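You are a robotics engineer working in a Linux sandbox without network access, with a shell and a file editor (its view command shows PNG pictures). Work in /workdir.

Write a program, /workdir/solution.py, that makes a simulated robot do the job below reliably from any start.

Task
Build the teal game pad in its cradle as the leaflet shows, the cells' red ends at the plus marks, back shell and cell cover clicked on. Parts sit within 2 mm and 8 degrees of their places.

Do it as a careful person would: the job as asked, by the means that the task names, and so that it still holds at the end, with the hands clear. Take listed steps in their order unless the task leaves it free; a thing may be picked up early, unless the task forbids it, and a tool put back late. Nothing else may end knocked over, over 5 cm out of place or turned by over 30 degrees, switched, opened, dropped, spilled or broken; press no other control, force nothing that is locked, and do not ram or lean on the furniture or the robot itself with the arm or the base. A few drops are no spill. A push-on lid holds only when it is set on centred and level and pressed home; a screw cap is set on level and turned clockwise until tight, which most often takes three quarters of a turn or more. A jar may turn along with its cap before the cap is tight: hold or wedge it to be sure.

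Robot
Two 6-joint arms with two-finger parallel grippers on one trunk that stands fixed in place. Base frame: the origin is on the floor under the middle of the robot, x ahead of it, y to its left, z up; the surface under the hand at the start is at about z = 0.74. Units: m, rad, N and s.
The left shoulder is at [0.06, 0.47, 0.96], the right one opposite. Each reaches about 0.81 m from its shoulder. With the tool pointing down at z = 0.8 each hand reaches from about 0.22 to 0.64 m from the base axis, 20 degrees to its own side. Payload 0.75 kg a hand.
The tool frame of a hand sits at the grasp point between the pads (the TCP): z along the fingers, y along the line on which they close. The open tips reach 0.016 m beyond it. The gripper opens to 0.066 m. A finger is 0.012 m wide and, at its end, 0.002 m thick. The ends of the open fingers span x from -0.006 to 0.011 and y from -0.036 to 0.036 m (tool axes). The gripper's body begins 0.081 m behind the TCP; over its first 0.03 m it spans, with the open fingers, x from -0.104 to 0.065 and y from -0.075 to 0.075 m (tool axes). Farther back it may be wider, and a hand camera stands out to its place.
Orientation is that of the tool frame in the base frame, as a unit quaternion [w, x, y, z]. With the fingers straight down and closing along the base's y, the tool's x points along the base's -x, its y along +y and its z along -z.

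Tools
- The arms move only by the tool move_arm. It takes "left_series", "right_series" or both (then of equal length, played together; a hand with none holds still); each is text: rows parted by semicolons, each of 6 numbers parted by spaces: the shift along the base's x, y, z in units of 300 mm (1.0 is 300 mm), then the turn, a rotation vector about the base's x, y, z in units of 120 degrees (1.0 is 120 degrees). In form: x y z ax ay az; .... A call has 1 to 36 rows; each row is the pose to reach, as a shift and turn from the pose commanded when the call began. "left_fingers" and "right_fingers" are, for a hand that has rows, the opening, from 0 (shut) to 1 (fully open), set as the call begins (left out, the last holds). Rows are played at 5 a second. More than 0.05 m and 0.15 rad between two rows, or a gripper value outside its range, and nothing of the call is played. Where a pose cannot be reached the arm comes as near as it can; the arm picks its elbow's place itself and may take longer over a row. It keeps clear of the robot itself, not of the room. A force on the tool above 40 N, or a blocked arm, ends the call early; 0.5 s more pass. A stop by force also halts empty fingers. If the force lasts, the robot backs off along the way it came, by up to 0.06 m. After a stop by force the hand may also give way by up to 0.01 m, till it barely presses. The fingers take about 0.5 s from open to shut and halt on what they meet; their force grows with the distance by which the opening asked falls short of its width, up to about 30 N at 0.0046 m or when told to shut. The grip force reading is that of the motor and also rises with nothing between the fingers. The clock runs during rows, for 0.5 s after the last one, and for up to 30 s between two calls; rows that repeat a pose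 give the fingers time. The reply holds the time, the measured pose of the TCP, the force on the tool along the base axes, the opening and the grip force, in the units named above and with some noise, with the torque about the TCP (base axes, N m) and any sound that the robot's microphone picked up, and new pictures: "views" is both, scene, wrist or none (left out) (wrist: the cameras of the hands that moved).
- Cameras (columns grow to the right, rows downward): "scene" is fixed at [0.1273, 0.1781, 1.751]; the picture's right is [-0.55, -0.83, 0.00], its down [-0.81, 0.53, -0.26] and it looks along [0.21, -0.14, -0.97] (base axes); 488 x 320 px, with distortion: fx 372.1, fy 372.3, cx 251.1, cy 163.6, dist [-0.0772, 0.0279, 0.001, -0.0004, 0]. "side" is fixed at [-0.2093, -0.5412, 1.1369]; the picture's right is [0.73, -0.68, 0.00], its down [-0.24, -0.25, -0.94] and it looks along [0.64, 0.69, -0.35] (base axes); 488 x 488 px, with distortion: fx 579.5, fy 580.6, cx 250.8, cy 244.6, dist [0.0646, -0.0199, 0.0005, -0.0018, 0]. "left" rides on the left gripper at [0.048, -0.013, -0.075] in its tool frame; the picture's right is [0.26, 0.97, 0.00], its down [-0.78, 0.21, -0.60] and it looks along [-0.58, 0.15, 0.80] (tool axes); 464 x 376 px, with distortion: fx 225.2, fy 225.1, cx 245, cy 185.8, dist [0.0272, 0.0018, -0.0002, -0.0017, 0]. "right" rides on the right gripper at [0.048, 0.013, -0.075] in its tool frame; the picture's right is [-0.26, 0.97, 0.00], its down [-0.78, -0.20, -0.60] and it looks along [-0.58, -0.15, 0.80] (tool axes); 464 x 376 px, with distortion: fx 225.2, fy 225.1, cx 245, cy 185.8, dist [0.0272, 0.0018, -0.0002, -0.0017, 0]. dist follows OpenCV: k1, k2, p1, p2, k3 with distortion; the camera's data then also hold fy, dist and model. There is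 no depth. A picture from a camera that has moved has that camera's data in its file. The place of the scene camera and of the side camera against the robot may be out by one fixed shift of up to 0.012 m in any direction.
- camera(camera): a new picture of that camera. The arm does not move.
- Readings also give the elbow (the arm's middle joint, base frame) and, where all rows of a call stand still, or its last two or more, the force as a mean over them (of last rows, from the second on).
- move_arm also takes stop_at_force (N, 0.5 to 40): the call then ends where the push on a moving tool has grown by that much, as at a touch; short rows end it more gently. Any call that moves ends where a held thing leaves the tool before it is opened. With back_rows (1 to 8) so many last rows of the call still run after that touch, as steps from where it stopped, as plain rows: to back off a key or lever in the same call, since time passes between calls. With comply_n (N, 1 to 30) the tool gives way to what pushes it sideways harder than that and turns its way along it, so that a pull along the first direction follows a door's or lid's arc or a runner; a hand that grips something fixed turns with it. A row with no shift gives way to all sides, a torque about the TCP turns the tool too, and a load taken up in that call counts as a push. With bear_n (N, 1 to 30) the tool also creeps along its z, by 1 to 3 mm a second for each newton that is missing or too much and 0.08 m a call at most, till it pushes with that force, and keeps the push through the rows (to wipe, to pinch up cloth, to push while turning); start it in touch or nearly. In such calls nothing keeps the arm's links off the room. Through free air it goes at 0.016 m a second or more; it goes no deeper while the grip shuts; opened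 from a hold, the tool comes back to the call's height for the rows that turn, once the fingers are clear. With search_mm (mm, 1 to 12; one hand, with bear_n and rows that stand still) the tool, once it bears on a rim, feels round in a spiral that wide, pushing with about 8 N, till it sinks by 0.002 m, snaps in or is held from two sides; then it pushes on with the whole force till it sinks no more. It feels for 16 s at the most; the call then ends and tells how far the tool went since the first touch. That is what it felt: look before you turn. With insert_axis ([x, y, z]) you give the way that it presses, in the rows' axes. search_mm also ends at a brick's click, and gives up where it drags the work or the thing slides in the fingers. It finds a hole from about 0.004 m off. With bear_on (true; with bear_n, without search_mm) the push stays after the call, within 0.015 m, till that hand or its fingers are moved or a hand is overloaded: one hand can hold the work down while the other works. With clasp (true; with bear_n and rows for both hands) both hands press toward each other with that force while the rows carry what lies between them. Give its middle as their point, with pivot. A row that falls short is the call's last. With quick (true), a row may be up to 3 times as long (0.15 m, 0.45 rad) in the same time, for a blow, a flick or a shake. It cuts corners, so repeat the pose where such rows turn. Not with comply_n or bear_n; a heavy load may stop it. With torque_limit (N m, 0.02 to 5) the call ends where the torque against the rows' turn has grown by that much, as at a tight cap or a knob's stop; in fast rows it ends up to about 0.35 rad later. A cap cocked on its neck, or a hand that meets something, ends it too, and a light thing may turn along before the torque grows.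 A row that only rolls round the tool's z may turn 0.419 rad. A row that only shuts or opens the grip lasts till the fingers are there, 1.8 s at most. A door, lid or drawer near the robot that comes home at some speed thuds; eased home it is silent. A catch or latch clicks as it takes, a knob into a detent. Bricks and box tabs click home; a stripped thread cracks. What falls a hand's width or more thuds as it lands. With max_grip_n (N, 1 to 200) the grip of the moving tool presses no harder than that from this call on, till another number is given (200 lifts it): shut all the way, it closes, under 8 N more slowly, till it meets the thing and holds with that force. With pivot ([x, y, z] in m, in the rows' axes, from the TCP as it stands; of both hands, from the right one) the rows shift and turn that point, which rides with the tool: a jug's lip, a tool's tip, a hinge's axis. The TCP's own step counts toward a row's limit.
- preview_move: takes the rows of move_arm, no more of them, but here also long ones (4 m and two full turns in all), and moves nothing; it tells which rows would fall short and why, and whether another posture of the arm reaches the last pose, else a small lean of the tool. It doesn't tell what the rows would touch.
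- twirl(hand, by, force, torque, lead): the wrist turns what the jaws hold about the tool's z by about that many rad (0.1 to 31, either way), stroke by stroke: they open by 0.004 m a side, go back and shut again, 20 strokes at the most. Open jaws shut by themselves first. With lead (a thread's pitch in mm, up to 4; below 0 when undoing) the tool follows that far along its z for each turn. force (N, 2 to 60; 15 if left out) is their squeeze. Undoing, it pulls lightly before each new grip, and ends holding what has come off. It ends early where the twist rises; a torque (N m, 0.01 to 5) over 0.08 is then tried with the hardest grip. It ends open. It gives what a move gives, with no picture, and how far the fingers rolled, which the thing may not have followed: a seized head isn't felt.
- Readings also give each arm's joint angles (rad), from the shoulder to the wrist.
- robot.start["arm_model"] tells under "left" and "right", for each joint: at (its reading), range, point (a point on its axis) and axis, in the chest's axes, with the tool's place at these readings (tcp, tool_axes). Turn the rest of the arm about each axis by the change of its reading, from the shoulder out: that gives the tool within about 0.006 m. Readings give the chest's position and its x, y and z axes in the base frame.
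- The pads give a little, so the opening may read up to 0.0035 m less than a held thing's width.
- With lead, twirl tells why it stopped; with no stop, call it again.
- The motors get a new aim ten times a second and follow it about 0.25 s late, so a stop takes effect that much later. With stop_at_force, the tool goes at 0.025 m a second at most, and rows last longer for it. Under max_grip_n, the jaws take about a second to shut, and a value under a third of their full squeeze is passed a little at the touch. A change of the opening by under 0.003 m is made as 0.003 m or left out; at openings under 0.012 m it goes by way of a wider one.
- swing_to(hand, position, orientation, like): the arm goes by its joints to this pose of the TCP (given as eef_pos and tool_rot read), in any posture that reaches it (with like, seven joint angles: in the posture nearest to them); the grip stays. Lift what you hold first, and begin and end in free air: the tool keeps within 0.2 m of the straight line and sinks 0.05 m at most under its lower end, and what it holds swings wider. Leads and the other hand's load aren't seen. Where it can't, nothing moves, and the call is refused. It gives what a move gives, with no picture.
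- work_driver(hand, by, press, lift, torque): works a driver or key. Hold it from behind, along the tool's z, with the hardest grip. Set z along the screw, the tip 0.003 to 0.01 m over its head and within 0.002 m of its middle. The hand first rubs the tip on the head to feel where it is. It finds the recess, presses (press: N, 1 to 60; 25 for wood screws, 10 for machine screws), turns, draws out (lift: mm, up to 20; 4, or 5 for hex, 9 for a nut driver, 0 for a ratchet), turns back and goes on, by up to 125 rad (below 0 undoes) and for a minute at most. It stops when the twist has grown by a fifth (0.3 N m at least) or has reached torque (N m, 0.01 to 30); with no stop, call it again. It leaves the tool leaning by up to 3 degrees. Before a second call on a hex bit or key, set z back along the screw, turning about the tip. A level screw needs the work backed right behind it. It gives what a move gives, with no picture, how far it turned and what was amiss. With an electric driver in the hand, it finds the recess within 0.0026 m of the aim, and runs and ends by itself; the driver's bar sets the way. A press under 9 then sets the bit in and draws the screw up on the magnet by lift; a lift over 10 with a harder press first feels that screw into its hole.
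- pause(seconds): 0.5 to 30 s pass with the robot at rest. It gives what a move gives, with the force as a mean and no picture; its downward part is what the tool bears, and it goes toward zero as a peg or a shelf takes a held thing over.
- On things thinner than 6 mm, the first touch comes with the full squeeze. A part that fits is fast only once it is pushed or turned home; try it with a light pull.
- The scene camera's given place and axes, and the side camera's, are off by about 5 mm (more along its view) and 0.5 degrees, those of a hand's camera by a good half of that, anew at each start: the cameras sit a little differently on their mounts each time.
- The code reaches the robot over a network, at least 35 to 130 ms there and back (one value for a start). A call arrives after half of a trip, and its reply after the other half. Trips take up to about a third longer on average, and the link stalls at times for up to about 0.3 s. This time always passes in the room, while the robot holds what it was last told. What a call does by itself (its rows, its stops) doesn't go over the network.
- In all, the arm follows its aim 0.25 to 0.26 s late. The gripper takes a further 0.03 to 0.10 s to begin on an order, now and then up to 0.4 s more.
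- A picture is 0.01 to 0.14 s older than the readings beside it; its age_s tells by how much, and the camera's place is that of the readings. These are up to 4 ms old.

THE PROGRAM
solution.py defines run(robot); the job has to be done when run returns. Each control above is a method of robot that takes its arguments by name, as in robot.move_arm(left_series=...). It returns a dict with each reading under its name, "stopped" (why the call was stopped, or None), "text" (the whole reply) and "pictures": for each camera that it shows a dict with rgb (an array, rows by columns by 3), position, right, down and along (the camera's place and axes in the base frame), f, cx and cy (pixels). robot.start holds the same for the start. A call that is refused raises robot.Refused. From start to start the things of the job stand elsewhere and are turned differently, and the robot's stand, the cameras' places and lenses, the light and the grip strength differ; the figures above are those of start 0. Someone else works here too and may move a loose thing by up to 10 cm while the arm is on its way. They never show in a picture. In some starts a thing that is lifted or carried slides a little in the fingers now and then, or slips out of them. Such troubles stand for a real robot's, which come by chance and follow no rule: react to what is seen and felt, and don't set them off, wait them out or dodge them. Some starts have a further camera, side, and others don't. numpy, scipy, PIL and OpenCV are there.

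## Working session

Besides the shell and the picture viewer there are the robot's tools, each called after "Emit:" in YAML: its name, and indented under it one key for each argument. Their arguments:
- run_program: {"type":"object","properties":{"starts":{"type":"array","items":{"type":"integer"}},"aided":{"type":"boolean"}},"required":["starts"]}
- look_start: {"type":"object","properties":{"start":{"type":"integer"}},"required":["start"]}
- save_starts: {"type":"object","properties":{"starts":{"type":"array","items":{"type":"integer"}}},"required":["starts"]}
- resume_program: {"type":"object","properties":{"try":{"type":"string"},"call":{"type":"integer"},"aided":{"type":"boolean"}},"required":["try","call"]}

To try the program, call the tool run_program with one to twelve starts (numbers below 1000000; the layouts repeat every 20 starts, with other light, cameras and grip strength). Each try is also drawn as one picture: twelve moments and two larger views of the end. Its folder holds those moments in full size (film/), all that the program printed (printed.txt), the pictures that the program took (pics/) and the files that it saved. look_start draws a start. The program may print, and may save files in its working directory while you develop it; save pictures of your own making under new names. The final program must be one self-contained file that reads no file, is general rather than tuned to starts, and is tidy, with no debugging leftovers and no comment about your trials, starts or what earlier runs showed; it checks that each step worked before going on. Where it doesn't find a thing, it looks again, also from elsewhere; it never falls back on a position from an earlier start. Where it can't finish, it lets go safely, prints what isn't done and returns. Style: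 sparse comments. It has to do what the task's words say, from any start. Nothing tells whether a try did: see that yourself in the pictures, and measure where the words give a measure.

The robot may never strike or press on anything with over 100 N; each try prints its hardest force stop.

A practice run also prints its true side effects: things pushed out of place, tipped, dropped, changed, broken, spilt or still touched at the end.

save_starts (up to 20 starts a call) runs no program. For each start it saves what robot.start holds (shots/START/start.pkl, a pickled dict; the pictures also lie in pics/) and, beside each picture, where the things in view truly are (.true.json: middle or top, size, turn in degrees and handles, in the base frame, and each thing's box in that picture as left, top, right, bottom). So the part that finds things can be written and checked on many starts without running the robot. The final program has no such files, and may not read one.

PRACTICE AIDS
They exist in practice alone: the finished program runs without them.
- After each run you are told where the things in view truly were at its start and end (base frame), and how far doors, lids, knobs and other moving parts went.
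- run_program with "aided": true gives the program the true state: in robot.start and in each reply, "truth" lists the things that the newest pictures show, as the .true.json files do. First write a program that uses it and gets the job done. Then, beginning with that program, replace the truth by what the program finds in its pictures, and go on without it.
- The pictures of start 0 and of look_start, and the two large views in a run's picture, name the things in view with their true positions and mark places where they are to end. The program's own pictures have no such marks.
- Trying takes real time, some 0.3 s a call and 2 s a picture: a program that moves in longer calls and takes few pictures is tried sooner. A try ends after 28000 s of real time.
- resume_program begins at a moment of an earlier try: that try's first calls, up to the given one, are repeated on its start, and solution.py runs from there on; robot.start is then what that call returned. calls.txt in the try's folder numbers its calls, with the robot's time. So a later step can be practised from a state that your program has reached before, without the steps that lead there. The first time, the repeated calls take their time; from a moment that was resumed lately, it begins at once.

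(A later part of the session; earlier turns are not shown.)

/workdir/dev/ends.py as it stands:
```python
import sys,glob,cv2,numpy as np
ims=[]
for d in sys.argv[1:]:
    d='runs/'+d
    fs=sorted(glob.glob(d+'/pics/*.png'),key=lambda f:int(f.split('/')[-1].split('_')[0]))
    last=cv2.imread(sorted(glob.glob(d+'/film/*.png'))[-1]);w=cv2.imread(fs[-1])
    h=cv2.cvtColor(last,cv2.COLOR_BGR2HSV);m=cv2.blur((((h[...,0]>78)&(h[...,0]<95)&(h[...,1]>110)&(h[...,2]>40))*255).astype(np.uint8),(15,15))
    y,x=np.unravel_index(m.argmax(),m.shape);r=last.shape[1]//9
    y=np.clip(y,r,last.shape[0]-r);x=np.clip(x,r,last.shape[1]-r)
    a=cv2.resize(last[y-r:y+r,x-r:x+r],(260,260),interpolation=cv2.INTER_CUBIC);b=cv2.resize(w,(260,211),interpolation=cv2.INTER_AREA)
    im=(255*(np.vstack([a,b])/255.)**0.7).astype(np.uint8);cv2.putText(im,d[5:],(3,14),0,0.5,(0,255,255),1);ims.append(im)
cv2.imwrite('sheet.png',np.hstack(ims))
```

Emit:
run_program:
  starts: [97,98,99,600,601,602]

```text
start 97: the program ran to its end; ended at 1848 s after 581 calls; force stops 0; side effects: none; picture: runs/042_start97/film.png
truly, at the start (base frame, m): orange round key middle [0.477, -0.181, 0.747], turned -41.0 degrees; purple round key middle [0.531, -0.16, 0.747], turned 50.0 degrees; white round key middle [0.573, -0.078, 0.747], turned 99.0 degrees; pink round key middle [0.433, -0.233, 0.747], turned 25.0 degrees; cross key middle [0.43, -0.065, 0.749], turned -18.0 degrees; menu key middle [0.49, -0.097, 0.747], turned -141.0 degrees; menu key middle [0.441, -0.12, 0.747], turned 71.0 degrees; shoulder key middle [0.288, 0.067, 0.747], turned -51.0 degrees; rumble motor middle [0.272, -0.04, 0.752], turned -58.0 degrees; shoulder key middle [0.344, 0.009, 0.747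], turned -32.0 degrees; rumble motor middle [0.32, -0.208, 0.752], turned -36.0 degrees; square contact pad middle [0.425, 0.357, 0.756], turned -84.0 degrees; square contact pad middle [0.432, 0.292, 0.756], turned -84.0 degrees; narrow contact pad middle [0.437, 0.24, 0.756], turned 6.0 degrees; circuit board middle [0.32, 0.215, 0.755], turned -54.0 degrees; pad cell middle [0.275, 0.165, 0.747], turned -127.0 degrees
truly, at the end (base frame, m): orange round key middle [0.44, 0.138, 0.756], turned 136.0 degrees; purple round key middle [0.425, 0.123, 0.756], turned 166.0 degrees; white round key middle [0.411, 0.138, 0.756], turned 109.0 degrees; pink round key middle [0.425, 0.152, 0.756], turned 53.0 degrees; cross key middle [0.426, 0.051, 0.758], turned 90.0 degrees; menu key middle [0.415, 0.083, 0.757], turned -90.0 degrees; menu key middle [0.415, 0.107, 0.757], turned 90.0 degrees; shoulder key middle [0.457, 0.14, 0.764], turned -90.0 degrees; rumble motor middle [0.426, 0.169, 0.767], turned -89.0 degrees; shoulder key middle [0.457, 0.048, 0.764], turned -90.0 degrees; rumble motor middle [0.426, 0.019, 0.767], turned 144.0 degrees; square contact pad middle [0.426, 0.051, 0.766], turned 90.0 degrees; square contact pad middle [0.426, 0.137, 0.766], turned 90.0 degrees; narrow contact pad middle [0.437, 0.24, 0.756], turned 6.0 degrees; circuit board middle [0.32, 0.215, 0.755], turned -54.0 degrees; pad cell middle [0.275, 0.165, 0.747], turned -127.0 degrees
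narrow pad: the narrow pad is not where it was
narrow pad: the narrow pad cannot be reached
narrow pad: the narrow pad is not where it was
narrow pad: the narrow pad is not where it was
narrow pad: the narrow pad is not where it was
narrow pad: the narrow pad is not where it was
narrow pad: the grip on the narrow pad failed
narrow pad: the narrow pad is not where it was
narrow pad: the narrow pad is not where it was
narrow pad: the narrow pad cannot be reached
narrow pad: the narrow pad cannot be reached
narrow pad: the narrow pad is not where it was
Not done: narrow pad, board, cell, cell, back shell, cover

start 98: the program ran to its end; ended at 1557 s after 504 calls; force stops 0; side effects: none; picture: runs/042_start98/film.png
truly, at the start (base frame, m): orange round key middle [0.324, -0.183, 0.747], turned 65.0 degrees; purple round key middle [0.326, 0.091, 0.747], turned 42.0 degrees; white round key middle [0.477, -0.271, 0.747], turned 88.0 degrees; pink round key middle [0.554, -0.216, 0.747], turned 44.0 degrees; cross key middle [0.37, -0.108, 0.749], turned -173.0 degrees; menu key middle [0.514, -0.325, 0.747], turned -162.0 degrees; menu key middle [0.637, -0.29, 0.747], turned -15.0 degrees; shoulder key middle [0.416, -0.412, 0.747], turned -34.0 degrees; rumble motor middle [0.401, -0.053, 0.752], turned -42.0 degrees; shoulder key middle [0.481, -0.14, 0.747], turned 171.0 degrees; rumble motor middle [0.407, -0.212, 0.752], turned -86.0 degrees; square contact pad middle [0.502, 0.255, 0.756], turned -92.0 degrees; square contact pad middle [0.5, 0.189, 0.756], turned -92.0 degrees; narrow contact pad middle [0.497, 0.137, 0.756], turned -2.0 degrees; circuit board middle [0.411, 0.182, 0.746], turned -90.0 degrees; pad cell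 middle [0.362, 0.133, 0.747], turned 91.0 degrees
truly, at the end (base frame, m): orange round key middle [0.489, 0.038, 0.756], turned -37.0 degrees; purple round key middle [0.475, 0.023, 0.756], turned -95.0 degrees; white round key middle [0.46, 0.038, 0.756], turned -147.0 degrees; pink round key middle [0.474, 0.053, 0.756], turned -125.0 degrees; cross key middle [0.474, -0.048, 0.758], turned 90.0 degrees; menu key middle [0.465, -0.017, 0.757], turned 90.0 degrees; menu key middle [0.465, 0.007, 0.757], turned 93.0 degrees; shoulder key middle [0.506, -0.051, 0.764], turned -90.0 degrees; rumble motor middle [0.475, 0.069, 0.767], turned -101.0 degrees; shoulder key middle [0.506, 0.041, 0.764], turned -90.0 degrees; rumble motor middle [0.474, -0.08, 0.767], turned 64.0 degrees; square contact pad middle [0.474, 0.038, 0.766], turned 90.0 degrees; square contact pad middle [0.332, 0.087, 0.742], turned -159.0 degrees; narrow contact pad middle [0.498, 0.137, 0.756], turned -2.0 degrees; circuit board middle [0.411, 0.182, 0.746], turned -90.0 degrees; pad cell middle [0.362, 0.133, 0.747], turned 91.0 degrees
square pad: the right arm stopped: stopped in row 8 (right hand): the held thing left the tool; the commanded pose is now the measured one
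square pad: the square pad cannot be reached
square pad: the square pad cannot be reached
square pad: the square pad cannot be reached
square pad: the square pad cannot be reached
square pad: the square pad cannot be reached
square pad: the square pad cannot be reached
square pad: the square pad cannot be reached
square pad: the square pad cannot be reached
square pad: the square pad cannot be reached
square pad: the square pad cannot be reached
square pad: the square pad cannot be reached
Not done: square pad, narrow pad, board, cell, cell, back shell, cover

start 99: the program ran to its end; ended at 1755 s after 608 calls; force stops 0; side effects: none; picture: runs/042_start99/film.png
truly, at the start (base frame, m): orange round key middle [0.321, -0.185, 0.747], turned -70.0 degrees; purple round key middle [0.488, -0.266, 0.747], turned 164.0 degrees; white round key middle [0.409, -0.249, 0.747], turned 14.0 degrees; pink round key middle [0.409, -0.204, 0.747], turned -134.0 degrees; cross key middle [0.496, -0.425, 0.749], turned 163.0 degrees; menu key middle [0.392, -0.172, 0.747], turned -3.0 degrees; menu key middle [0.283, -0.149, 0.747], turned 103.0 degrees; shoulder key middle [0.644, -0.235, 0.747], turned -130.0 degrees; rumble motor middle [0.509, -0.215, 0.752], turned -151.0 degrees; shoulder key middle [0.404, -0.357, 0.747], turned -103.0 degrees; rumble motor middle [0.554, -0.245, 0.752], turned 9.0 degrees; square contact pad middle [0.513, 0.209, 0.756], turned -95.0 degrees; square contact pad middle [0.508, 0.143, 0.756], turned -95.0 degrees; narrow contact pad middle [0.504, 0.091, 0.756], turned -5.0 degrees; circuit board middle [0.366, 0.018, 0.757], turned 99.0 degrees; pad cell middle [0.371, -0.017, 0.747], turned -113.0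 degrees
truly, at the end (base frame, m): orange round key middle [0.49, -0.011, 0.756], turned 6.0 degrees; purple round key middle [0.476, -0.026, 0.756], turned 105.0 degrees; white round key middle [0.461, -0.011, 0.756], turned 164.0 degrees; pink round key middle [0.476, 0.003, 0.756], turned -163.0 degrees; cross key middle [0.476, -0.098, 0.758], turned 90.0 degrees; menu key middle [0.465, -0.043, 0.757], turned -90.0 degrees; menu key middle [0.465, -0.066, 0.757], turned -89.0 degrees; shoulder key middle [0.507, -0.009, 0.764], turned -90.0 degrees; rumble motor middle [0.476, 0.02, 0.767], turned 179.0 degrees; shoulder key middle [0.507, -0.1, 0.764], turned -90.0 degrees; rumble motor middle [0.476, -0.129, 0.767], turned 25.0 degrees; square contact pad middle [0.476, -0.098, 0.766], turned 179.0 degrees; square contact pad middle [0.475, -0.012, 0.766], turned -91.0 degrees; narrow contact pad middle [0.465, -0.055, 0.766], turned -89.0 degrees; circuit board middle [0.475, -0.055, 0.774], turned -90.0 degrees; pad cell middle [0.481, -0.055, 0.779], turned -89.0 degrees
shoulder key: the grip on the shoulder key failed
shoulder key: the grip on the shoulder key failed
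cover: the cover does not sit right
The game pad is built.

start 600: the program ran to its end; ended at 1713 s after 632 calls; force stops 0; side effects: none; picture: runs/042_start600/film.png
truly, at the start (base frame, m): orange round key middle [0.489, -0.009, 0.747], turned 137.0 degrees; purple round key middle [0.346, 0.012, 0.747], turned 150.0 degrees; white round key middle [0.447, -0.035, 0.747], turned -100.0 degrees; pink round key middle [0.491, -0.061, 0.747], turned -125.0 degrees; cross key middle [0.313, -0.258, 0.749], turned 76.0 degrees; menu key middle [0.338, 0.091, 0.747], turned -18.0 degrees; menu key middle [0.542, -0.053, 0.747], turned -11.0 degrees; shoulder key middle [0.393, -0.107, 0.747], turned 131.0 degrees; rumble motor middle [0.295, -0.094, 0.752], turned -158.0 degrees; shoulder key middle [0.339, 0.188, 0.747], turned -168.0 degrees; rumble motor middle [0.347, -0.036, 0.752], turned -134.0 degrees; square contact pad middle [0.469, 0.408, 0.756], turned -102.0 degrees; square contact pad middle [0.456, 0.343, 0.756], turned -102.0 degrees; narrow contact pad middle [0.446, 0.293, 0.756], turned -12.0 degrees; circuit board middle [0.55, 0.371, 0.759], turned -96.0 degrees; pad cell middle [0.341, 0.246, 0.747], turned -160.0 degrees
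truly, at the end (base frame, m): orange round key middle [0.439, 0.187, 0.756], turned -30.0 degrees; purple round key middle [0.425, 0.173, 0.756], turned -104.0 degrees; white round key middle [0.41, 0.188, 0.756], turned 107.0 degrees; pink round key middle [0.424, 0.202, 0.756], turned -105.0 degrees; cross key middle [0.425, 0.101, 0.758], turned -90.0 degrees; menu key middle [0.415, 0.157, 0.757], turned 90.0 degrees; menu key middle [0.415, 0.132, 0.757], turned -90.0 degrees; shoulder key middle [0.456, 0.099, 0.764], turned -90.0 degrees; rumble motor middle [0.425, 0.07, 0.767], turned 111.0 degrees; shoulder key middle [0.456, 0.19, 0.764], turned -90.0 degrees; rumble motor middle [0.425, 0.219, 0.767], turned 33.0 degrees; square contact pad middle [0.424, 0.188, 0.766], turned -1.0 degrees; square contact pad middle [0.425, 0.101, 0.766], turned -89.0 degrees; narrow contact pad middle [0.415, 0.145, 0.766], turned -90.0 degrees; circuit board middle [0.424, 0.145, 0.774], turned -90.0 degrees; pad cell middle [0.412, 0.145, 0.778], turned -90.0 degrees
shoulder key: the shoulder key is not where it was
The game pad is built.

start 601: the program ran to its end; ended at 1906 s after 669 calls; force stops 0; side effects: none; picture: runs/042_start601/film.png
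truly, at the start (base frame, m): orange round key middle [0.294, -0.371, 0.747], turned -162.0 degrees; purple round key middle [0.531, -0.047, 0.747], turned 97.0 degrees; white round key middle [0.603, -0.196, 0.747], turned -167.0 degrees; pink round key middle [0.383, 0.046, 0.747], turned 24.0 degrees; cross key middle [0.626, -0.132, 0.749], turned -153.0 degrees; menu key middle [0.335, -0.106, 0.747], turned -89.0 degrees; menu key middle [0.287, -0.028, 0.747], turned 37.0 degrees; shoulder key middle [0.504, -0.145, 0.747], turned 115.0 degrees; rumble motor middle [0.45, -0.192, 0.752], turned 22.0 degrees; shoulder key middle [0.654, -0.064, 0.747], turned 115.0 degrees; rumble motor middle [0.295, -0.126, 0.752], turned -40.0 degrees; square contact pad middle [0.536, 0.261, 0.756], turned -101.0 degrees; square contact pad middle [0.523, 0.196, 0.756], turned -101.0 degrees; narrow contact pad middle [0.514, 0.145, 0.756], turned -11.0 degrees; circuit board middle [0.396, 0.3, 0.746], turned -144.0 degrees; pad cell middle [0.392, -0.099, 0.747], turned 14.0 degrees
truly, at the end (base frame, m): orange round key middle [0.489, 0.038, 0.756], turned 135.0 degrees; purple round key middle [0.475, 0.023, 0.756], turned 162.0 degrees; white round key middle [0.46, 0.038, 0.756], turned -145.0 degrees; pink round key middle [0.475, 0.052, 0.756], turned -36.0 degrees; cross key middle [0.476, -0.049, 0.758], turned -180.0 degrees; menu key middle [0.466, -0.018, 0.757], turned 91.0 degrees; menu key middle [0.465, 0.006, 0.757], turned 91.0 degrees; shoulder key middle [0.507, 0.041, 0.764], turned -90.0 degrees; rumble motor middle [0.476, -0.08, 0.767], turned -159.0 degrees; shoulder key middle [0.507, -0.051, 0.764], turned -90.0 degrees; rumble motor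 middle [0.475, 0.069, 0.767], turned -41.0 degrees; square contact pad middle [0.475, 0.037, 0.766], turned 90.0 degrees; square contact pad middle [0.476, -0.049, 0.766], turned 91.0 degrees; narrow contact pad middle [0.465, -0.006, 0.766], turned -89.0 degrees; circuit board middle [0.475, -0.006, 0.774], turned -89.0 degrees; pad cell middle [0.463, -0.007, 0.778], turned -88.0 degrees
pink key: the pink key is not where it was
shoulder key: the shoulder key cannot be reached
The game pad is built.

start 602: the program ran to its end; ended at 1637 s after 592 calls; force stops 0; side effects: none; picture: runs/042_start602/film.png
truly, at the start (base frame, m): orange round key middle [0.552, -0.323, 0.747], turned -136.0 degrees; purple round key middle [0.533, -0.073, 0.747], turned -88.0 degrees; white round key middle [0.326, -0.286, 0.747], turned -97.0 degrees; pink round key middle [0.293, 0.132, 0.747], turned -153.0 degrees; cross key middle [0.532, -0.216, 0.749], turned -148.0 degrees; menu key middle [0.299, -0.043, 0.747], turned -102.0 degrees; menu key middle [0.52, -0.29, 0.747], turned -23.0 degrees; shoulder key middle [0.449, -0.093, 0.747], turned 24.0 degrees; rumble motor middle [0.399, -0.16, 0.752], turned -1.0 degrees; shoulder key middle [0.372, 0.147, 0.747], turned -150.0 degrees; rumble motor middle [0.319, -0.084, 0.752], turned 21.0 degrees; square contact pad middle [0.468, 0.304, 0.756], turned -96.0 degrees; square contact pad middle [0.461, 0.238, 0.756], turned -96.0 degrees; narrow contact pad middle [0.456, 0.186, 0.756], turned -6.0 degrees; circuit board middle [0.595, 0.268, 0.751], turned -164.0 degrees; pad cell middle [0.382, 0.19, 0.747], turned -10.0 degrees
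truly, at the end (base frame, m): orange round key middle [0.489, 0.088, 0.756], turned -46.0 degrees; purple round key middle [0.474, 0.074, 0.756], turned -42.0 degrees; white round key middle [0.46, 0.088, 0.756], turned 169.0 degrees; pink round key middle [0.475, 0.102, 0.756], turned -8.0 degrees; cross key middle [0.474, 0.002, 0.758], turned 180.0 degrees; menu key middle [0.464, 0.057, 0.757], turned -90.0 degrees; menu key middle [0.464, 0.033, 0.757], turned 91.0 degrees; shoulder key middle [0.506, -0.001, 0.764], turned -90.0 degrees; rumble motor middle [0.474, -0.029, 0.767], turned -90.0 degrees; shoulder key middle [0.506, 0.091, 0.764], turned -90.0 degrees; rumble motor middle [0.474, 0.12, 0.767], turned 21.0 degrees; square contact pad middle [0.474, 0.088, 0.766], turned -1.0 degrees; square contact pad middle [0.474, 0.002, 0.766], turned -90.0 degrees; narrow contact pad middle [0.464, 0.045, 0.766], turned 92.0 degrees; circuit board middle [0.474, 0.045, 0.774], turned -90.0 degrees; pad cell middle [0.479, 0.045, 0.779], turned -90.0 degrees
orange key: the right arm stopped: stopped in row 17 (right hand): the held thing left the tool; the commanded pose is now the measured one
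The game pad is built.
```

```bash
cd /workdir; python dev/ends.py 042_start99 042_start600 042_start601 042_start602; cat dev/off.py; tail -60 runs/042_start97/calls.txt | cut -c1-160
```

```text
exec(open('/workdir/dev/eng.py').read())
import os
def dump(**k): pass
def told(p): pass
def shotfiles(run):
    return sorted([f for f in glob.glob(f'/workdir/runs/{run}/pics/*.png') if f.endswith(('left.png','right.png'))],key=lambda f:int(os.path.basename(f).split('_')[0]))
def number(f): return int(os.path.basename(f).split('_')[0])
def shot(f):
    c=json.load(open(f[:-3]+'json'));c['rgb']=cv2.imread(f)[:,:,::-1].copy();return c
def blank(gap=0.066):
    r={'stopped':None,'clock':0}
    for s in ('left','right'): r.update({s+'_finger_gap':gap,s+'_force':[0,0,0],s+'_joint angles':[0.5,0.2,0,1.5,0,1.4,0.5]})
    return r
class Fake:
    Refused=ValueError
    def __init__(s,run): s.files=[f for f in shotfiles(run) if number(f)>0]; s.start=blank()
    def swing_to(s,**k): return blank()
    def move_arm(s,views='none',**k): return blank()
def offline(run):
    cache=f'/workdir/tmp/{run}.pkl'
    robot=Fake(run);job=Job(robot)
    def view_from(arm,T):
        f=robot.files.pop(0);side=f.split('_')[-1][:-4];arm=job.arms[side=='right'];job.busy=arm
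        r=blank();r['pictures']={side:shot(f)};return arm.note(r)
    job.view_from=view_from
    src=open('/workdir/dev/rec.py').read()
    g=globals();exec(src[src.index('KINDS ='):src.index('def restore')],g)
    if os.path.exists(cache): load_state(job,pickle.load(open(cache,'rb')));return job
    job.survey();g['_CALLS']=[0];os.chdir('/workdir/tmp');checkpoint(job);os.rename('states/0.pkl',cache);os.chdir('/workdir');print('next',robot.files[0])
    return job
def view(job,run,n,gap=66):
    f,=[f for f in shotfiles(run) if number(f)==n];side=f.split('_')[-1][:-4];arm=job.arms[side=='right']
    r=blank(gap/1000);r['pictures']={side:shot(f)};job.busy=arm;return arm.note(r)
522 1640.7 s move_arm
523 1642.2 s move_arm
524 1645.5 s move_arm
525 1648.3 s move_arm
526 1650.0 s move_arm
527 1651.5 s move_arm
528 1654.9 s move_arm
529 1657.8 s move_arm
530 1659.2 s move_arm
531 1660.9 s move_arm
532 1664.0 s move_arm
533 1666.8 s move_arm
534 1668.5 s move_arm
535 1670.0 s move_arm
536 1672.8 s move_arm
537 1677.3 s move_arm
538 1678.3 s move_arm
539 1680.1 s move_arm
540 1682.3 s move_arm
541 1684.2 s move_arm
542 1688.0 s move_arm
543 1691.7 s move_arm
544 1706.2 s move_arm
545 1711.3 s move_arm
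546 1719.3 s move_arm
547 1721.1 s move_arm
548 1723.9 s move_arm
549 1739.7 s move_arm
550 1747.0 s move_arm
551 1749.4 s move_arm
552 1752.3 s move_arm
553 1765.0 s move_arm
554 1767.1 s move_arm
555 1768.8 s move_arm
556 1771.0 s move_arm
557 1773.5 s move_arm
558 1774.8 s move_arm
559 1776.5 s move_arm
560 1778.5 s move_arm
561 1780.8 s move_arm
562 1782.4 s move_arm
563 1786.3 s move_arm
564 1787.8 s move_arm
565 1790.2 s move_arm
566 1791.2 s move_arm
567 1793.0 s move_arm
568 1795.3 s move_arm
569 1798.5 s move_arm
570 1800.4 s move_arm
571 1802.8 s move_arm
572 1808.0 s move_arm
573 1810.9 s move_arm
574 1818.7 s move_arm
575 1819.8 s move_arm
576 1824.0 s move_arm
577 1825.8 s move_arm
578 1828.9 s move_arm
579 1842.4 s move_arm
580 1846.5 s move_arm
581 1847.9 s move_arm
```

```bash
cd /workdir; cat src/g_planning.py; cat src/e_parts.py
```

```text
# ---------------------------------------------------------------- planning

MAT = np.array([390.0, 640.0])
TRUNK = 176.0
FALLEN = 35
BATCH = 2000
CHANCE = np.random.default_rng(0)
PICK_STROKE, RELEASE_STROKE = 11.0, 3.5
HAND_CORNERS = np.vstack([BODY[ConvexHull(BODY).vertices], on_fingers(finger_section(TIP[2]), FULL_GAP)[:, 1::2].reshape(-1, 3)])
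VIEW_TURNS = np.array([aimed((0, 0, 0), yaw, lean) @ turned(X, side) for yaw, lean, side in itertools.product(
    range(0, 360, 20), range(-30, 61, 6), range(-24, 25, 12))])


class Relief:
    """The heights of the known things round a spot, a cell to the millimetre."""
    HALF = 230
    MARGINS = ((0, 0.2, 12), (1, 0.5, 2.5), (2, 0.8, 1.2), (3, 1.1, 0.6), (5, 1.4, 0.3))

    def __init__(self, things, spot):
        self.origin = spot[:2] - self.HALF
        self.heights = np.full((2 * self.HALF,) * 2, TABLE, np.float32)
        for thing in things:
            points = carry(thing.pose, thing.kind.shape.skin[0])
            np.maximum.at(self.heights, self.cells(points), points[:, 2].astype(np.float32))
        self.widened = {}

    def cells(self, points):
        at = np.clip(points[..., :2] - self.origin, 0, 2 * self.HALF - 1).astype(int)
        return at[..., 0], at[..., 1]

    def above(self, points, radius):
        """How far the points lie above the highest thing within the radius."""
        if radius not in self.widened:
            form = cv2.MORPH_ELLIPSE if radius < 8 else cv2.MORPH_RECT
            self.widened[radius] = cv2.dilate(self.heights, cv2.getStructuringElement(form, (2 * radius + 1,) * 2))
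        return points[..., 2] - self.widened[radius][self.cells(points)]

    def footing(self, shape, T):
        """How far the shape must be lifted from T to lie on what is there."""
        return -np.percentile(self.above(carry(T, shape.skin[0][:400]), 0), 12)

    def clash(self, shape, poses):
        """A cost for each pose in which the shape would come down on something."""
        points = carry_all(poses, shape.skin[0][:400]) * (1, 1, 0) + Z * TABLE
        return 30 * (self.above(points, 3) < -1).any(1)

    def crowding(self, tools, widths, stroke):
        """A cost for each tool pose that grows as the hand comes near things."""
        if len(tools) > BATCH:
            return np.concatenate([self.crowding(tools[k:k + BATCH], widths[k:k + BATCH], stroke) for k in range(0, len(tools), BATCH)])
        cost = np.zeros(len(tools))
        for width in np.unique(widths):
            same = widths == width
            hand = np.vstack([on_fingers(FINGER_SKIN, min(gap, FULL_GAP)).reshape(-1, 3) for gap in (width, width + stroke)])
            points = carry_all(tools[same], hand)
            for radius, margin, price in self.MARGINS:
                cost[same] += price * np.clip(margin - self.above(points, radius).min(1), 0, 3 if radius == 0 else 1)
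        room = self.above(carry_all(tools, BODY), 16).min(1)
        return cost + np.where(room < 6, np.inf, 6 * np.exp(-np.maximum(room, 0) / 10))

    def stroke(self, tool, width):
        """How far the fingers have room to open."""
        return min((11, 9, 7, 5.5, 4), key=lambda stroke: (1 + stroke / 10) * self.crowding(tool[None], np.array([width]), stroke)[0] + 25 / stroke)


def strain(arm, tools):
    """A cost for each tool pose that grows toward the limits of the arm, the trunk and the leaflets behind the mat."""
    q = arm.joints_for(tools)
    spare = np.minimum(q - LOWEST, HIGHEST - q)
    cost = (np.array([2, 2.5, 7, 2, 3, 4]) * np.exp(-np.maximum(spare, -0.03) / (0.1, 0.06, 0.12, 0.2, 0.12, 0.12))).sum(-1)
    x, y, z = np.moveaxis(carry_all(tools, HAND_CORNERS), -1, 0)
    behind = x - (arm.mat[0] + MAT[0] / 2) - 0.5 * (z - TABLE) + 30 * (abs(y - arm.mat[1]) > MAT[1] / 2 + 90)
    cost += np.clip(behind.max(1) / 15 + 1, 0, 2.5) ** 2
    barred = (x < TRUNK) | (np.hypot(x - arm.shoulder[0], y - arm.shoulder[1]) < 165)
    barred |= (abs(y - arm.mat[1]) > MAT[1] / 2 + 40) & (z < TABLE + 45) & (HAND_CORNERS[:, 2] < 0)
    return np.where((spare < (0.05, -0.03, 0.01, 0.1, 0.05, 0.1)).any(-1) | barred.any(1), np.inf, cost)


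def grasp_costs(arm, kind, poses, relief, stroke, limit=25):
    """The cost of each grasp of the part in each of the poses, and the tool's poses for them."""
    grasps, widths, _ = kind.grasps
    tools = poses[:, None] @ grasps
    cost = np.full(tools.shape[:2], np.inf)
    lean = np.degrees(np.arccos(np.clip(-tools[..., 2, 2], -1, 1)))
    k = np.nonzero((lean < 56) & (abs(tools[..., 2, 1]) < 0.6))
    if len(k[0]):
        sight = np.degrees(np.arccos(-tools[k][:, 2, :3] @ unit(TIP - arm.mount[:3, 3])))
        tilt = np.degrees(np.arcsin(tools[k][:, 2, 1]))
        cost[k] = (lean[k] / 28) ** 2 + (np.maximum(sight - 22, 0) / 26) ** 2 + (tilt / 15) ** 2
        cost[k] += np.maximum(strain(arm, tools[k]), strain(arm, lifted(tools[k], 65)))
    k = np.nonzero(cost < 25)
    if len(k[0]):
        cost[k] += relief.crowding(tools[k], widths[k[1]], stroke)
    return np.where(cost < limit, cost, np.inf), tools


def cheapest(cost, tools):
    """For each arm and grasp the least cost over the poses, and the tool's pose for it."""
    arms, grasps = np.indices(cost[:, 0].shape)
    best = arms, cost.argmin(1), grasps
    return cost[best], tools[best]


@dataclass
class Transfer:
    """One grasp that takes a thing from where it lies to its seat or to a spot on the mat."""
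    cost: float
    arm: Arm
    thing: Thing
    number: int
    pick: np.ndarray
    put: np.ndarray
    seats: bool

    def __post_init__(self):
        self.grasp, self.width, _ = (column[self.number] for column in self.thing.kind.grasps)


def leaning_on(rest, shape, tilts):
    """The tilted poses on the plane from which the shape falls back into the rest, with a cost for each."""
    def tilted(axis, tilt):
        T = turned(axis, tilt) @ rest
        return lifted(T, -carry(T, shape.corners)[:, 2].min())

    safe = [(axis, tilt) for tilt in tilts for axis in (X, Y)[:1 + bool(tilt)]
            if carry(tilted(axis, 1.2 * tilt) - tilted(axis, tilt), shape.centroid)[2] > -0.02]
    return [tilted(*lean) for lean in safe], np.array([(tilt / 9) ** 2 for _, tilt in safe])


def plan_transfer(arms, things, thing, goals, spots, detour, whim=0.0):
    """The best first leg toward one of either arm's goals: straight there, or to a free spot from which the thing is taken anew.

    A thing that has fallen over is stood up in one or more legs, and may be let go with a tilt.
    The whim varies the choice of grasp and admits more cramped ones."""
    kind, others = thing.kind, [other for other in things if other is not thing]

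    def costs(poses, *surroundings):
        each = zip(arms, np.broadcast_to(poses, (len(arms), *poses.shape[-3:])))
        return [np.array(column) for column in zip(*(grasp_costs(arm, kind, own, *surroundings) for arm, own in each))]

    here, own = Relief(others, thing.middle), kind.grasps[2] + whim * CHANCE.random(len(kind.grasps[2]))
    for stroke in (PICK_STROKE, PICK_STROKE / 2):
        first, picks = cheapest(*costs(thing.pose @ kind.symmetries, here, stroke, 25 + 22 * whim))
        if (own + first).min() < 12:
            break
    last, puts = cheapest(*costs(goals, Relief(others, goals[0, 0, :3, 3]), RELEASE_STROKE))
    onward = own + 1.5 * (last + [strain(arm, tools) for arm, tools in zip(arms, puts)])
    onward[:, kind.grasps[2] >= MAKESHIFT] = np.inf
    seats = np.ones(last.shape, bool)
    fallen = kind.tumble(thing.pose) > FALLEN
    yaws = np.array([turned(Z, yaw) for yaw in range(0, 360, 30 if fallen else 15)])
    rests = sorted((rest for rest in kind.rests if kind.tumble(rest) < 135), key=kind.tumble) if fallen else kind.rests[:1]
    for rest in rests if np.isfinite(first).any() else ():
        if (first + onward).min() <= max(onward.min() + (own + first).min() + detour, 45 * (rest is not kind.rests[0])) < np.inf:
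            break
        tilted, wobble = leaning_on(rest, kind.shape, (0, -10, 10, -20, 20) if fallen else (0,))
        for spot, before in itertools.product(spots[:3 if fallen else 5], [onward]):
            poses = np.vstack([pose((*spot, TABLE)) @ yaws @ T for T in tilted])
            there = Relief(others, poses[0, :3, 3])
            cost, tools = costs(poses, there, PICK_STROKE)
            cost += there.clash(kind.shape, poses)[:, None]
            later = (cost[:, :len(yaws)] + before[:, None]).min((0, 2))
            total, tools = cheapest(detour + 0.5 * own + 0.6 * cost + np.add.outer(wobble, later).reshape(-1, 1), tools)
            better = total < onward
            onward, puts[better], seats[better] = np.minimum(total, onward), tools[better], False
    best = np.unravel_index((first + onward).argmin(), first.shape)
    return Transfer((first + onward)[best], arms[best[0]], thing, best[1], picks[best], puts[best], seats[best])


def covered(thing, things):
    """Whether another loose thing lies on this one."""
    relief = Relief([other for other in things if other is not thing and other.local is None], thing.middle)
    return (relief.above(carry(thing.pose, thing.kind.shape.skin[0][:600]), 0) < -2).mean() > 0.03


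def obstacles(arms, things, thing):
    """The loose things near this one, first those without which it is easiest to take."""
    skin = cKDTree(carry(thing.pose, thing.kind.shape.skin[0]))
    gaps = {other: skin.query(carry(other.pose, other.kind.shape.skin[0][:2000]))[0].min()
            for other in things if other is not thing and other.local is None and other.sure}

    def ease(without):
        relief = Relief([other for other in things if other not in (thing, without)], thing.middle)
        return min(grasp_costs(arm, thing.kind, thing.pose @ thing.kind.symmetries, relief, PICK_STROKE / 2)[0].min() for arm in arms)

    costs = {other: ease(other) for other in gaps if gaps[other] < 110} if np.isinf(ease(None)) else {}
    return sorted((other for other in costs if np.isfinite(costs[other]) or gaps[other] < 40), key=lambda other: (costs[other], gaps[other]))


def viewpoint(arm, target, distance, ray, yaw=None):
    """A pose from which the hand's camera sees the target, about along the ray: (cost, pose)."""
    tools = VIEW_TURNS.copy()
    rays = tools[:, :3, :3] @ unit([-0.4, -0.1 * arm.sign, 0.92])
    tools[:, :3, 3] = target - distance * rays - tools[:, :3, :3] @ arm.mount[:3, 3]
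    low = np.maximum(SAFE_HEIGHT - carry_all(tools, HAND_CORNERS)[..., 2].min(1), 0)
    tools[:, :3, 3] -= rays * (low / np.maximum(-rays[:, 2], 0.3))[:, None]
    cost = strain(arm, tools) + (angle(rays, ray) / 16) ** 2 + low / 60
    if yaw is None:
        cost += 0.3 * abs(arm.joints_for(tools) - arm.q).max(1)
    else:
        cost += (angle(tools[:, :3, 1], aimed(target, yaw)[:3, 1]) / 25) ** 2
    return cost.min(), tools[cost.argmin()]


# ---------------------------------------------------------------- parts

ROUND = 24
MAKESHIFT = 15
KEY_HOLES = {'pink': (-57.5, 0), 'orange': (-43, 14.5), 'purple': (-28.5, 0), 'white': (-43, -14.5)}
OUTLINE, HOLLOW = rect(176, 60, corner=16.5), rect(170.8, 54.8, corner=13.9)


@dataclass
class Grip:
    """Two faces to pinch: the point between them, the line across, and how far the tips should pass the point.

    A grip that costs MAKESHIFT or more only brings a part within better reach."""
    centre: tuple
    across: np.ndarray
    width: float
    reach: float
    cost: float = 0.0


@dataclass(eq=False)
class Kind:
    """A kind of part; it looks the same after a 1/turns turn about its z."""
    name: str
    shape: Shape
    turns: int = 1
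    grips: tuple = ()
    squeeze: float = 30.0
    down: tuple = (0, 0, -1)
    level: float = TABLE

    @property
    def clarity(self):
        """The least support at which a fit counts; glossy black parts show faint edges."""
        return 0.27 if self.shape.prisms[0].colour == 'black' else 0.37

    @cached_property
    def symmetries(self):
        return np.array([turned(Z, 360 * k / self.turns) for k in range(self.turns)])

    def tumble(self, T):
        """By how many degrees it is turned over from the way in which it usually lies."""
        return angle(T[2, :3] @ self.symmetries[:, :3, :3], -np.array(self.down)).min()

    @cached_property
    def rests(self):
        """The poses in which it lies steady on a level plane through the origin, the usual one first."""
        centre = self.shape.centroid
        hull = ConvexHull(self.shape.corners - centre)
        tipped = unit(hull.equations[:, None, :3] + 0.08 * np.vstack([np.eye(3), -np.eye(3)]))
        steady = (tipped @ hull.points[hull.vertices].T).max(2).min(1) > -hull.equations[:, 3] - 0.01
        faces, found = sorted(hull.equations[steady], key=lambda face: -face[:3] @ self.down), []
        for *down, depth in faces:
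            down = (np.hypot(*down[:2]), 0, down[2]) if self.turns == ROUND else down
            if depth > min(1.32 * faces[0][3], -8) and all(angle(S[:3, :3] @ down, -R[2, :3]) > 9 for R in found for S in self.symmetries):
                R = Rotation.align_vectors(-Z, down)[0].as_matrix()
                found.append(pose(-depth * Z - R @ centre, R))
        return found

    @cached_property
    def grasps(self):
        """Tool poses in the part's frame, with their widths and costs."""
        found = []
        for grip, sign in itertools.product(self.grips, (1, -1)):
            across, down = sign * grip.across, unit(grip.across * grip.across[2] - Z)
            fingers = on_fingers(FINGER_SKIN, grip.width + 2.4).reshape(-1, 3)
            for R, back in itertools.product(about(across, np.radians(np.arange(0, 360, 6))), (0, 0.3, 0.6, 0.9)):
                R = np.c_[np.cross(across, R @ down), across, R @ down]
                G = pose(grip.centre - R @ (TIP - Z * grip.reach * (1 - back)), R)
                tight = [self.shape.inside(carry(G, fingers + Z * room)).any() for room in (0.8, 1.6, 2.4)]
                if not tight[0]:
                    found.append((G, grip.width, grip.cost + 1.5 * back + 2 * back ** 2 + 1.3 * sum(tight)))
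        return [np.array(column) for column in zip(*found)]


def front_shell():
    holes = [disc(12.4, *at) for at in KEY_HOLES.values()] + [plus(28.6, 10.3, 43)]
    holes += [rect(11.7, 7.7, x, -10) for x in (-12, 12)]
    wall = np.vstack([[(-57.1, 30)], np.roll(OUTLINE, -7, 0), [(57.1, 30), (57.1, 27.4)],
                      np.roll(HOLLOW, -7, 0)[::-1], [(-57.1, 27.4)]])
    prisms = [Prism(OUTLINE, -2.4, 0, 'teal', holes), Prism(OUTLINE, 0, 1.8, 'teal', [HOLLOW]),
              Prism(wall, 1.8, 10.5, 'teal'), Prism(rect(69.8, 2.6, 0, 28.7), 1.8, 10.5, 'teal'),
              Prism(rect(6, 6, -43), 0, 11.3, 'teal'), Prism(rect(6, 6, 0, -10), 0, 11.3, 'teal')]
    for side in (-1, 1):
        prisms += [Prism(disc(19, 74.5 * side), 0, 6.6, 'teal', [disc(14.4, 74.5 * side)]),
                   Prism(disc(7.6, 16 * side, 19.5), 0, 12.9, 'teal'), Prism(disc(3.6, 16 * side, 19.5), 12.9, 18.9, 'teal')]
    return Kind('front shell', Shape(*prisms, spacing=1.5))


def round_key(colour):
    shape = Shape(Prism(disc(11.1), 0, 6, colour), Prism(disc(15.1), 6, 7.1, colour), Prism(disc(10.9), 7.1, 14.5, colour))
    grips = Grip((0, 0, 12), Y, 10.9, 3), Grip((0, 0, 0.5), Y, 11.1, 4, 3), Grip((0, 0, 8), Y, 15.1, 3, 3)
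    return Kind(colour + ' key', shape, ROUND, grips)


def contact_pad(name, outline, dots, turns, grips):
    prisms = [Prism(disc(4.9, *at), 2.9, 3.9, 'black') for at in dots]
    return Kind(name, Shape(Prism(outline, 0, 3.9, 'pad', [rect(6.6, 6.6)]), *prisms), turns, grips, 10, level=TABLE + 14)


def circuit_board():
    prisms = [Prism(rect(126, 48, corner=3.5), 0, 1.6, 'green', [disc(4.8, x, 19.5) for x in (-16, 16)]),
              Prism(rect(56.2, 37.6, 0, -3.25), 1.6, 3.7, 'holder'),
              Prism(rect(14.4, 14.4, -46.1), 1.6, 2.6, 'black'), Prism(rect(15.6, 17.8, 52.1), 1.6, 4.2, 'steel')]
    for side in (-1, 1):
        prisms += [Prism(rect(2.4, 37.6, 26.9 * side, -3.25), 1.6, 12.85, 'holder'),
                   Prism(plus(9.5, 2.6, 35.1, 8.8 * side - 3.25), 0.6, 1.6, 'holder')]
        prisms += [Prism(rect(5.9, 2.4, 18 * side, 17.6 * k - 3.25), 3.7, 10.5, 'holder') for k in (-1, 0, 1)]
    grips = [Grip((0, y, 9), X, 56.2, 4, cost) for y, cost in ((-3.25, 0.3), (-11, 1.5), (3, 0), (9, 0.3))]
    grips += [Grip((x, -3.25, 8.5), Y, 37.6, 4, 3) for x in (-22.5, 22.5)]
    return Kind('board', Shape(*prisms, spacing=1.5), 1, grips)


FRONT = front_shell()
PLATE = Prism(rect(199, 83.1), -14.6, -9.9, 'wood')
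CRADLE = Kind('cradle', Shape(PLATE, *[Prism(rect(24, 70, x), -9.9, 2, 'wood') for x in (-80, 80)], spacing=4))
CRADLED = Shape(*FRONT.shape.prisms, PLATE, spacing=1.5)
KEYS = {colour: round_key(colour) for colour in KEY_HOLES}
MENU = Kind('menu key', Shape(Prism(rect(10.8, 6.7), 0, 5.2, 'grey'), Prism(rect(14.1, 10.05), 5.2, 6.4, 'grey'),
                              Prism(rect(11.3, 7.35), 6.4, 13.5, 'grey')), 2,
            (Grip((0, 0, 11.2), Y, 7.35, 3), Grip((0, 0, 11.2), X, 11.3, 3), Grip((0, 0, 0), Y, 6.7, 3.5, 2), Grip((0, 0, 0), X, 10.8, 3.5, 2),
             Grip((0, 0, 7), Y, 10.05, 3, 3), Grip((0, 0, 7), X, 14.1, 3, 3)))
SMALL_KEYS = (*KEYS.values(), MENU)
CROSS = Kind('cross key', Shape(Prism(plus(27.2, 9), 0, 6, 'black'), Prism(disc(34.1), 6, 7.1, 'black'),
                                Prism(disc(25.6), 7.1, 14.5, 'black'), Prism(rect(5.95, 5.95), 14.5, 17.3, 'black')), 4,
             [Grip((0, 0, 13), spin(Z * a) @ Y, 25.6, 2.8) for a in np.arange(6) * np.pi / 12] + [Grip((0, 0, 2), Y, 27.2, 3, 1)])
MOTOR = Kind('motor', Shape(Prism(disc(13.6), 0, 17, 'steel'), Prism(disc(3), 17, 18.3, 'steel', drawn='none'),
                            Prism(disc(12.5), 18.3, 23.9, 'brass')), ROUND, (Grip((0, 0, 16), Y, 13.6, 4), Grip((0, 0, 8), Y, 13.6, 4, 1)))
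SHOULDER = Kind('shoulder key', Shape(Prism(rect(31.7, 6.9, 0, 3.1), 0, 14.2, 'black'), Prism(rect(21.4, 3.7, 0, -2.2), 1.8, 8.2, 'black'),
                                      Prism(rect(26.6, 1.7, 0, -4.9), 0, 8.2, 'black')), 1,
                (*(Grip((0, y, 11), X, 31.7, 3.5, y - 3.3) for y in (3.3, 4.4, 5.5)), Grip((0, 1.5, 9), X, 31.7, 2.5, 3),
                 Grip((0, 3.1, 12.4), Y, 6.9, 2.6, 3.5)))
SQUARE = contact_pad('square pad', rect(42, 42, corner=10.4), [(14.5, 0), (0, 14.5), (-14.5, 0), (0, -14.5)], 4,
                     (Grip((0, 0, 2.2), Y, 42, 2.4),))
NARROW = contact_pad('narrow pad', rect(38, 15.1, corner=4.4), [(12, 0), (-12, 0)], 2,
                     (Grip((0, 0, 2.2), Y, 15.1, 3), Grip((0, 0, 2.2), X, 38, 3, 1)))
BOARD = circuit_board()
CELL = Kind('cell', Shape(Prism(disc(14.15), -24.3, 15, 'yellow'), Prism(disc(14.15), 15, 24.3, 'red'),
                          Prism(disc(5), 24.3, 25.3, 'steel', drawn='none')), ROUND,
            [Grip((0, 0, z), Y, 14.15, 3, abs(z) / 8) for z in (0, -5, 5)], down=(1, 0, 0))
BACK = Kind('back shell', Shape(Prism(OUTLINE, 0, 21.6, 'teal', [HOLLOW]), Prism(OUTLINE, 21.6, 24, 'teal', [rect(57.6, 43.6)], 'top'),
                                Prism(HOLLOW, -3, 0, 'teal', [rect(168, 52, corner=12.5)], 'none'), spacing=1.5), 2,
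            [Grip((x, 0, 19), Y, 60, 6, abs(x) / 20) for x in (0, -20, 20)]
            + [Grip((58.4, y, 22), X, 59.2, 5, 3) for y in (0, -8, 8)]
            + [Grip((66, 0, 20), spin(X * tilt) @ Y, 60 + 10 * abs(tilt), 6, MAKESHIFT + 30 * abs(tilt)) for tilt in (0, -0.17, 0.17)], 20)
COVER = Kind('cover', Shape(Prism(rect(56.6, 42.6), 0, 2.2, 'black', drawn='none'),
                            Prism(rect(63, 49, corner=4.6), 2.2, 9.3, 'black'), spacing=1.5), 2,
             [Grip((x, 0, 7), Y, 49, 3, abs(x) / 8) for x in (0, -10, 10)], 20)


@dataclass(eq=False)
class Step:
    """A part's seat in the front shell's frame, how far it slides in, and whether it is loose, tight or snaps.

    It is steered by its base, goes in corner first by the tilt, and may be let go as far above the seat as the slack says.
    The kinds that it hides are looked over first."""
    kind: Kind
    seat: np.ndarray
    stroke: float
    fit: str = 'loose'
    base: Kind = FRONT
    slack: float = 0.0
    tilt: float = 0.0
    hides: tuple = ()

    @property
    def margins(self):
        """How far the part may be off its seat."""
        tilts = {SHOULDER: (11, 6), CELL: (6, 7.5)}.get(self.kind, (6, 6))
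        return np.r_[1.6, 1.6, 1 if self.fit == 'tight' else 1.5, np.radians([*tilts, 6])]

    def goals(self, shell, arm):
        return lifted(shell @ self.seat @ self.kind.symmetries @ turned(Y, arm.sign * self.tilt), self.slack)

    def nearest_seat(self, local):
        return min(self.seat @ self.kind.symmetries, key=lambda seat: np.linalg.norm(difference(seat, local)[3:]))


STEPS = [*(Step(KEYS[colour], pose((*at, -6)), 6, slack=0.7) for colour, at in KEY_HOLES.items()),
         *(Step(MENU, pose((x, -10, -5.2)), 5.2) for x in (-12, 12)), Step(CROSS, pose((43, 0, -6)), 6),
         *(Step(MOTOR, pose((x, 0, 0)), 6.6, 'tight') for x in (-74.5, 74.5)),
         *(Step(SHOULDER, pose((x, 30.9, 1.5)), 12, slack=3.2, tilt=10.5) for x in (-46, 46)),
         Step(SQUARE, pose((-43, 0, 8.5)), 4.5, hides=(*SMALL_KEYS, CROSS, MOTOR, SHOULDER)),
         Step(SQUARE, pose((43, 0, 8.5)), 3), Step(NARROW, pose((0, -10, 8.5)), 4.5),
         Step(BOARD, pose((0, 0, 12.9)), 6, hides=(SQUARE, NARROW, MOTOR, SHOULDER)),
         *(Step(CELL, turned(Y, 90, (-0.5, y, 23.7)), 8, 'snap', BOARD) for y in (5.55, -12.05)),
         Step(BACK, pose((0, 0, 10.5)), 3, 'snap', hides=(BOARD, MOTOR)),
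         Step(COVER, pose((0, 0, 32.3)), 2.2, 'snap', BACK)]


@dataclass(eq=False)
class Thing:
    """A part with its pose, which is also kept in the shell's frame once it is there, and the least score at which it passes as seated."""
    kind: Kind
    pose: np.ndarray
    step: Step = None
    local: np.ndarray = None
    sure: bool = True
    least: float = 0.47

    @property
    def middle(self):
        return carry(self.pose, self.kind.shape.middle)
```

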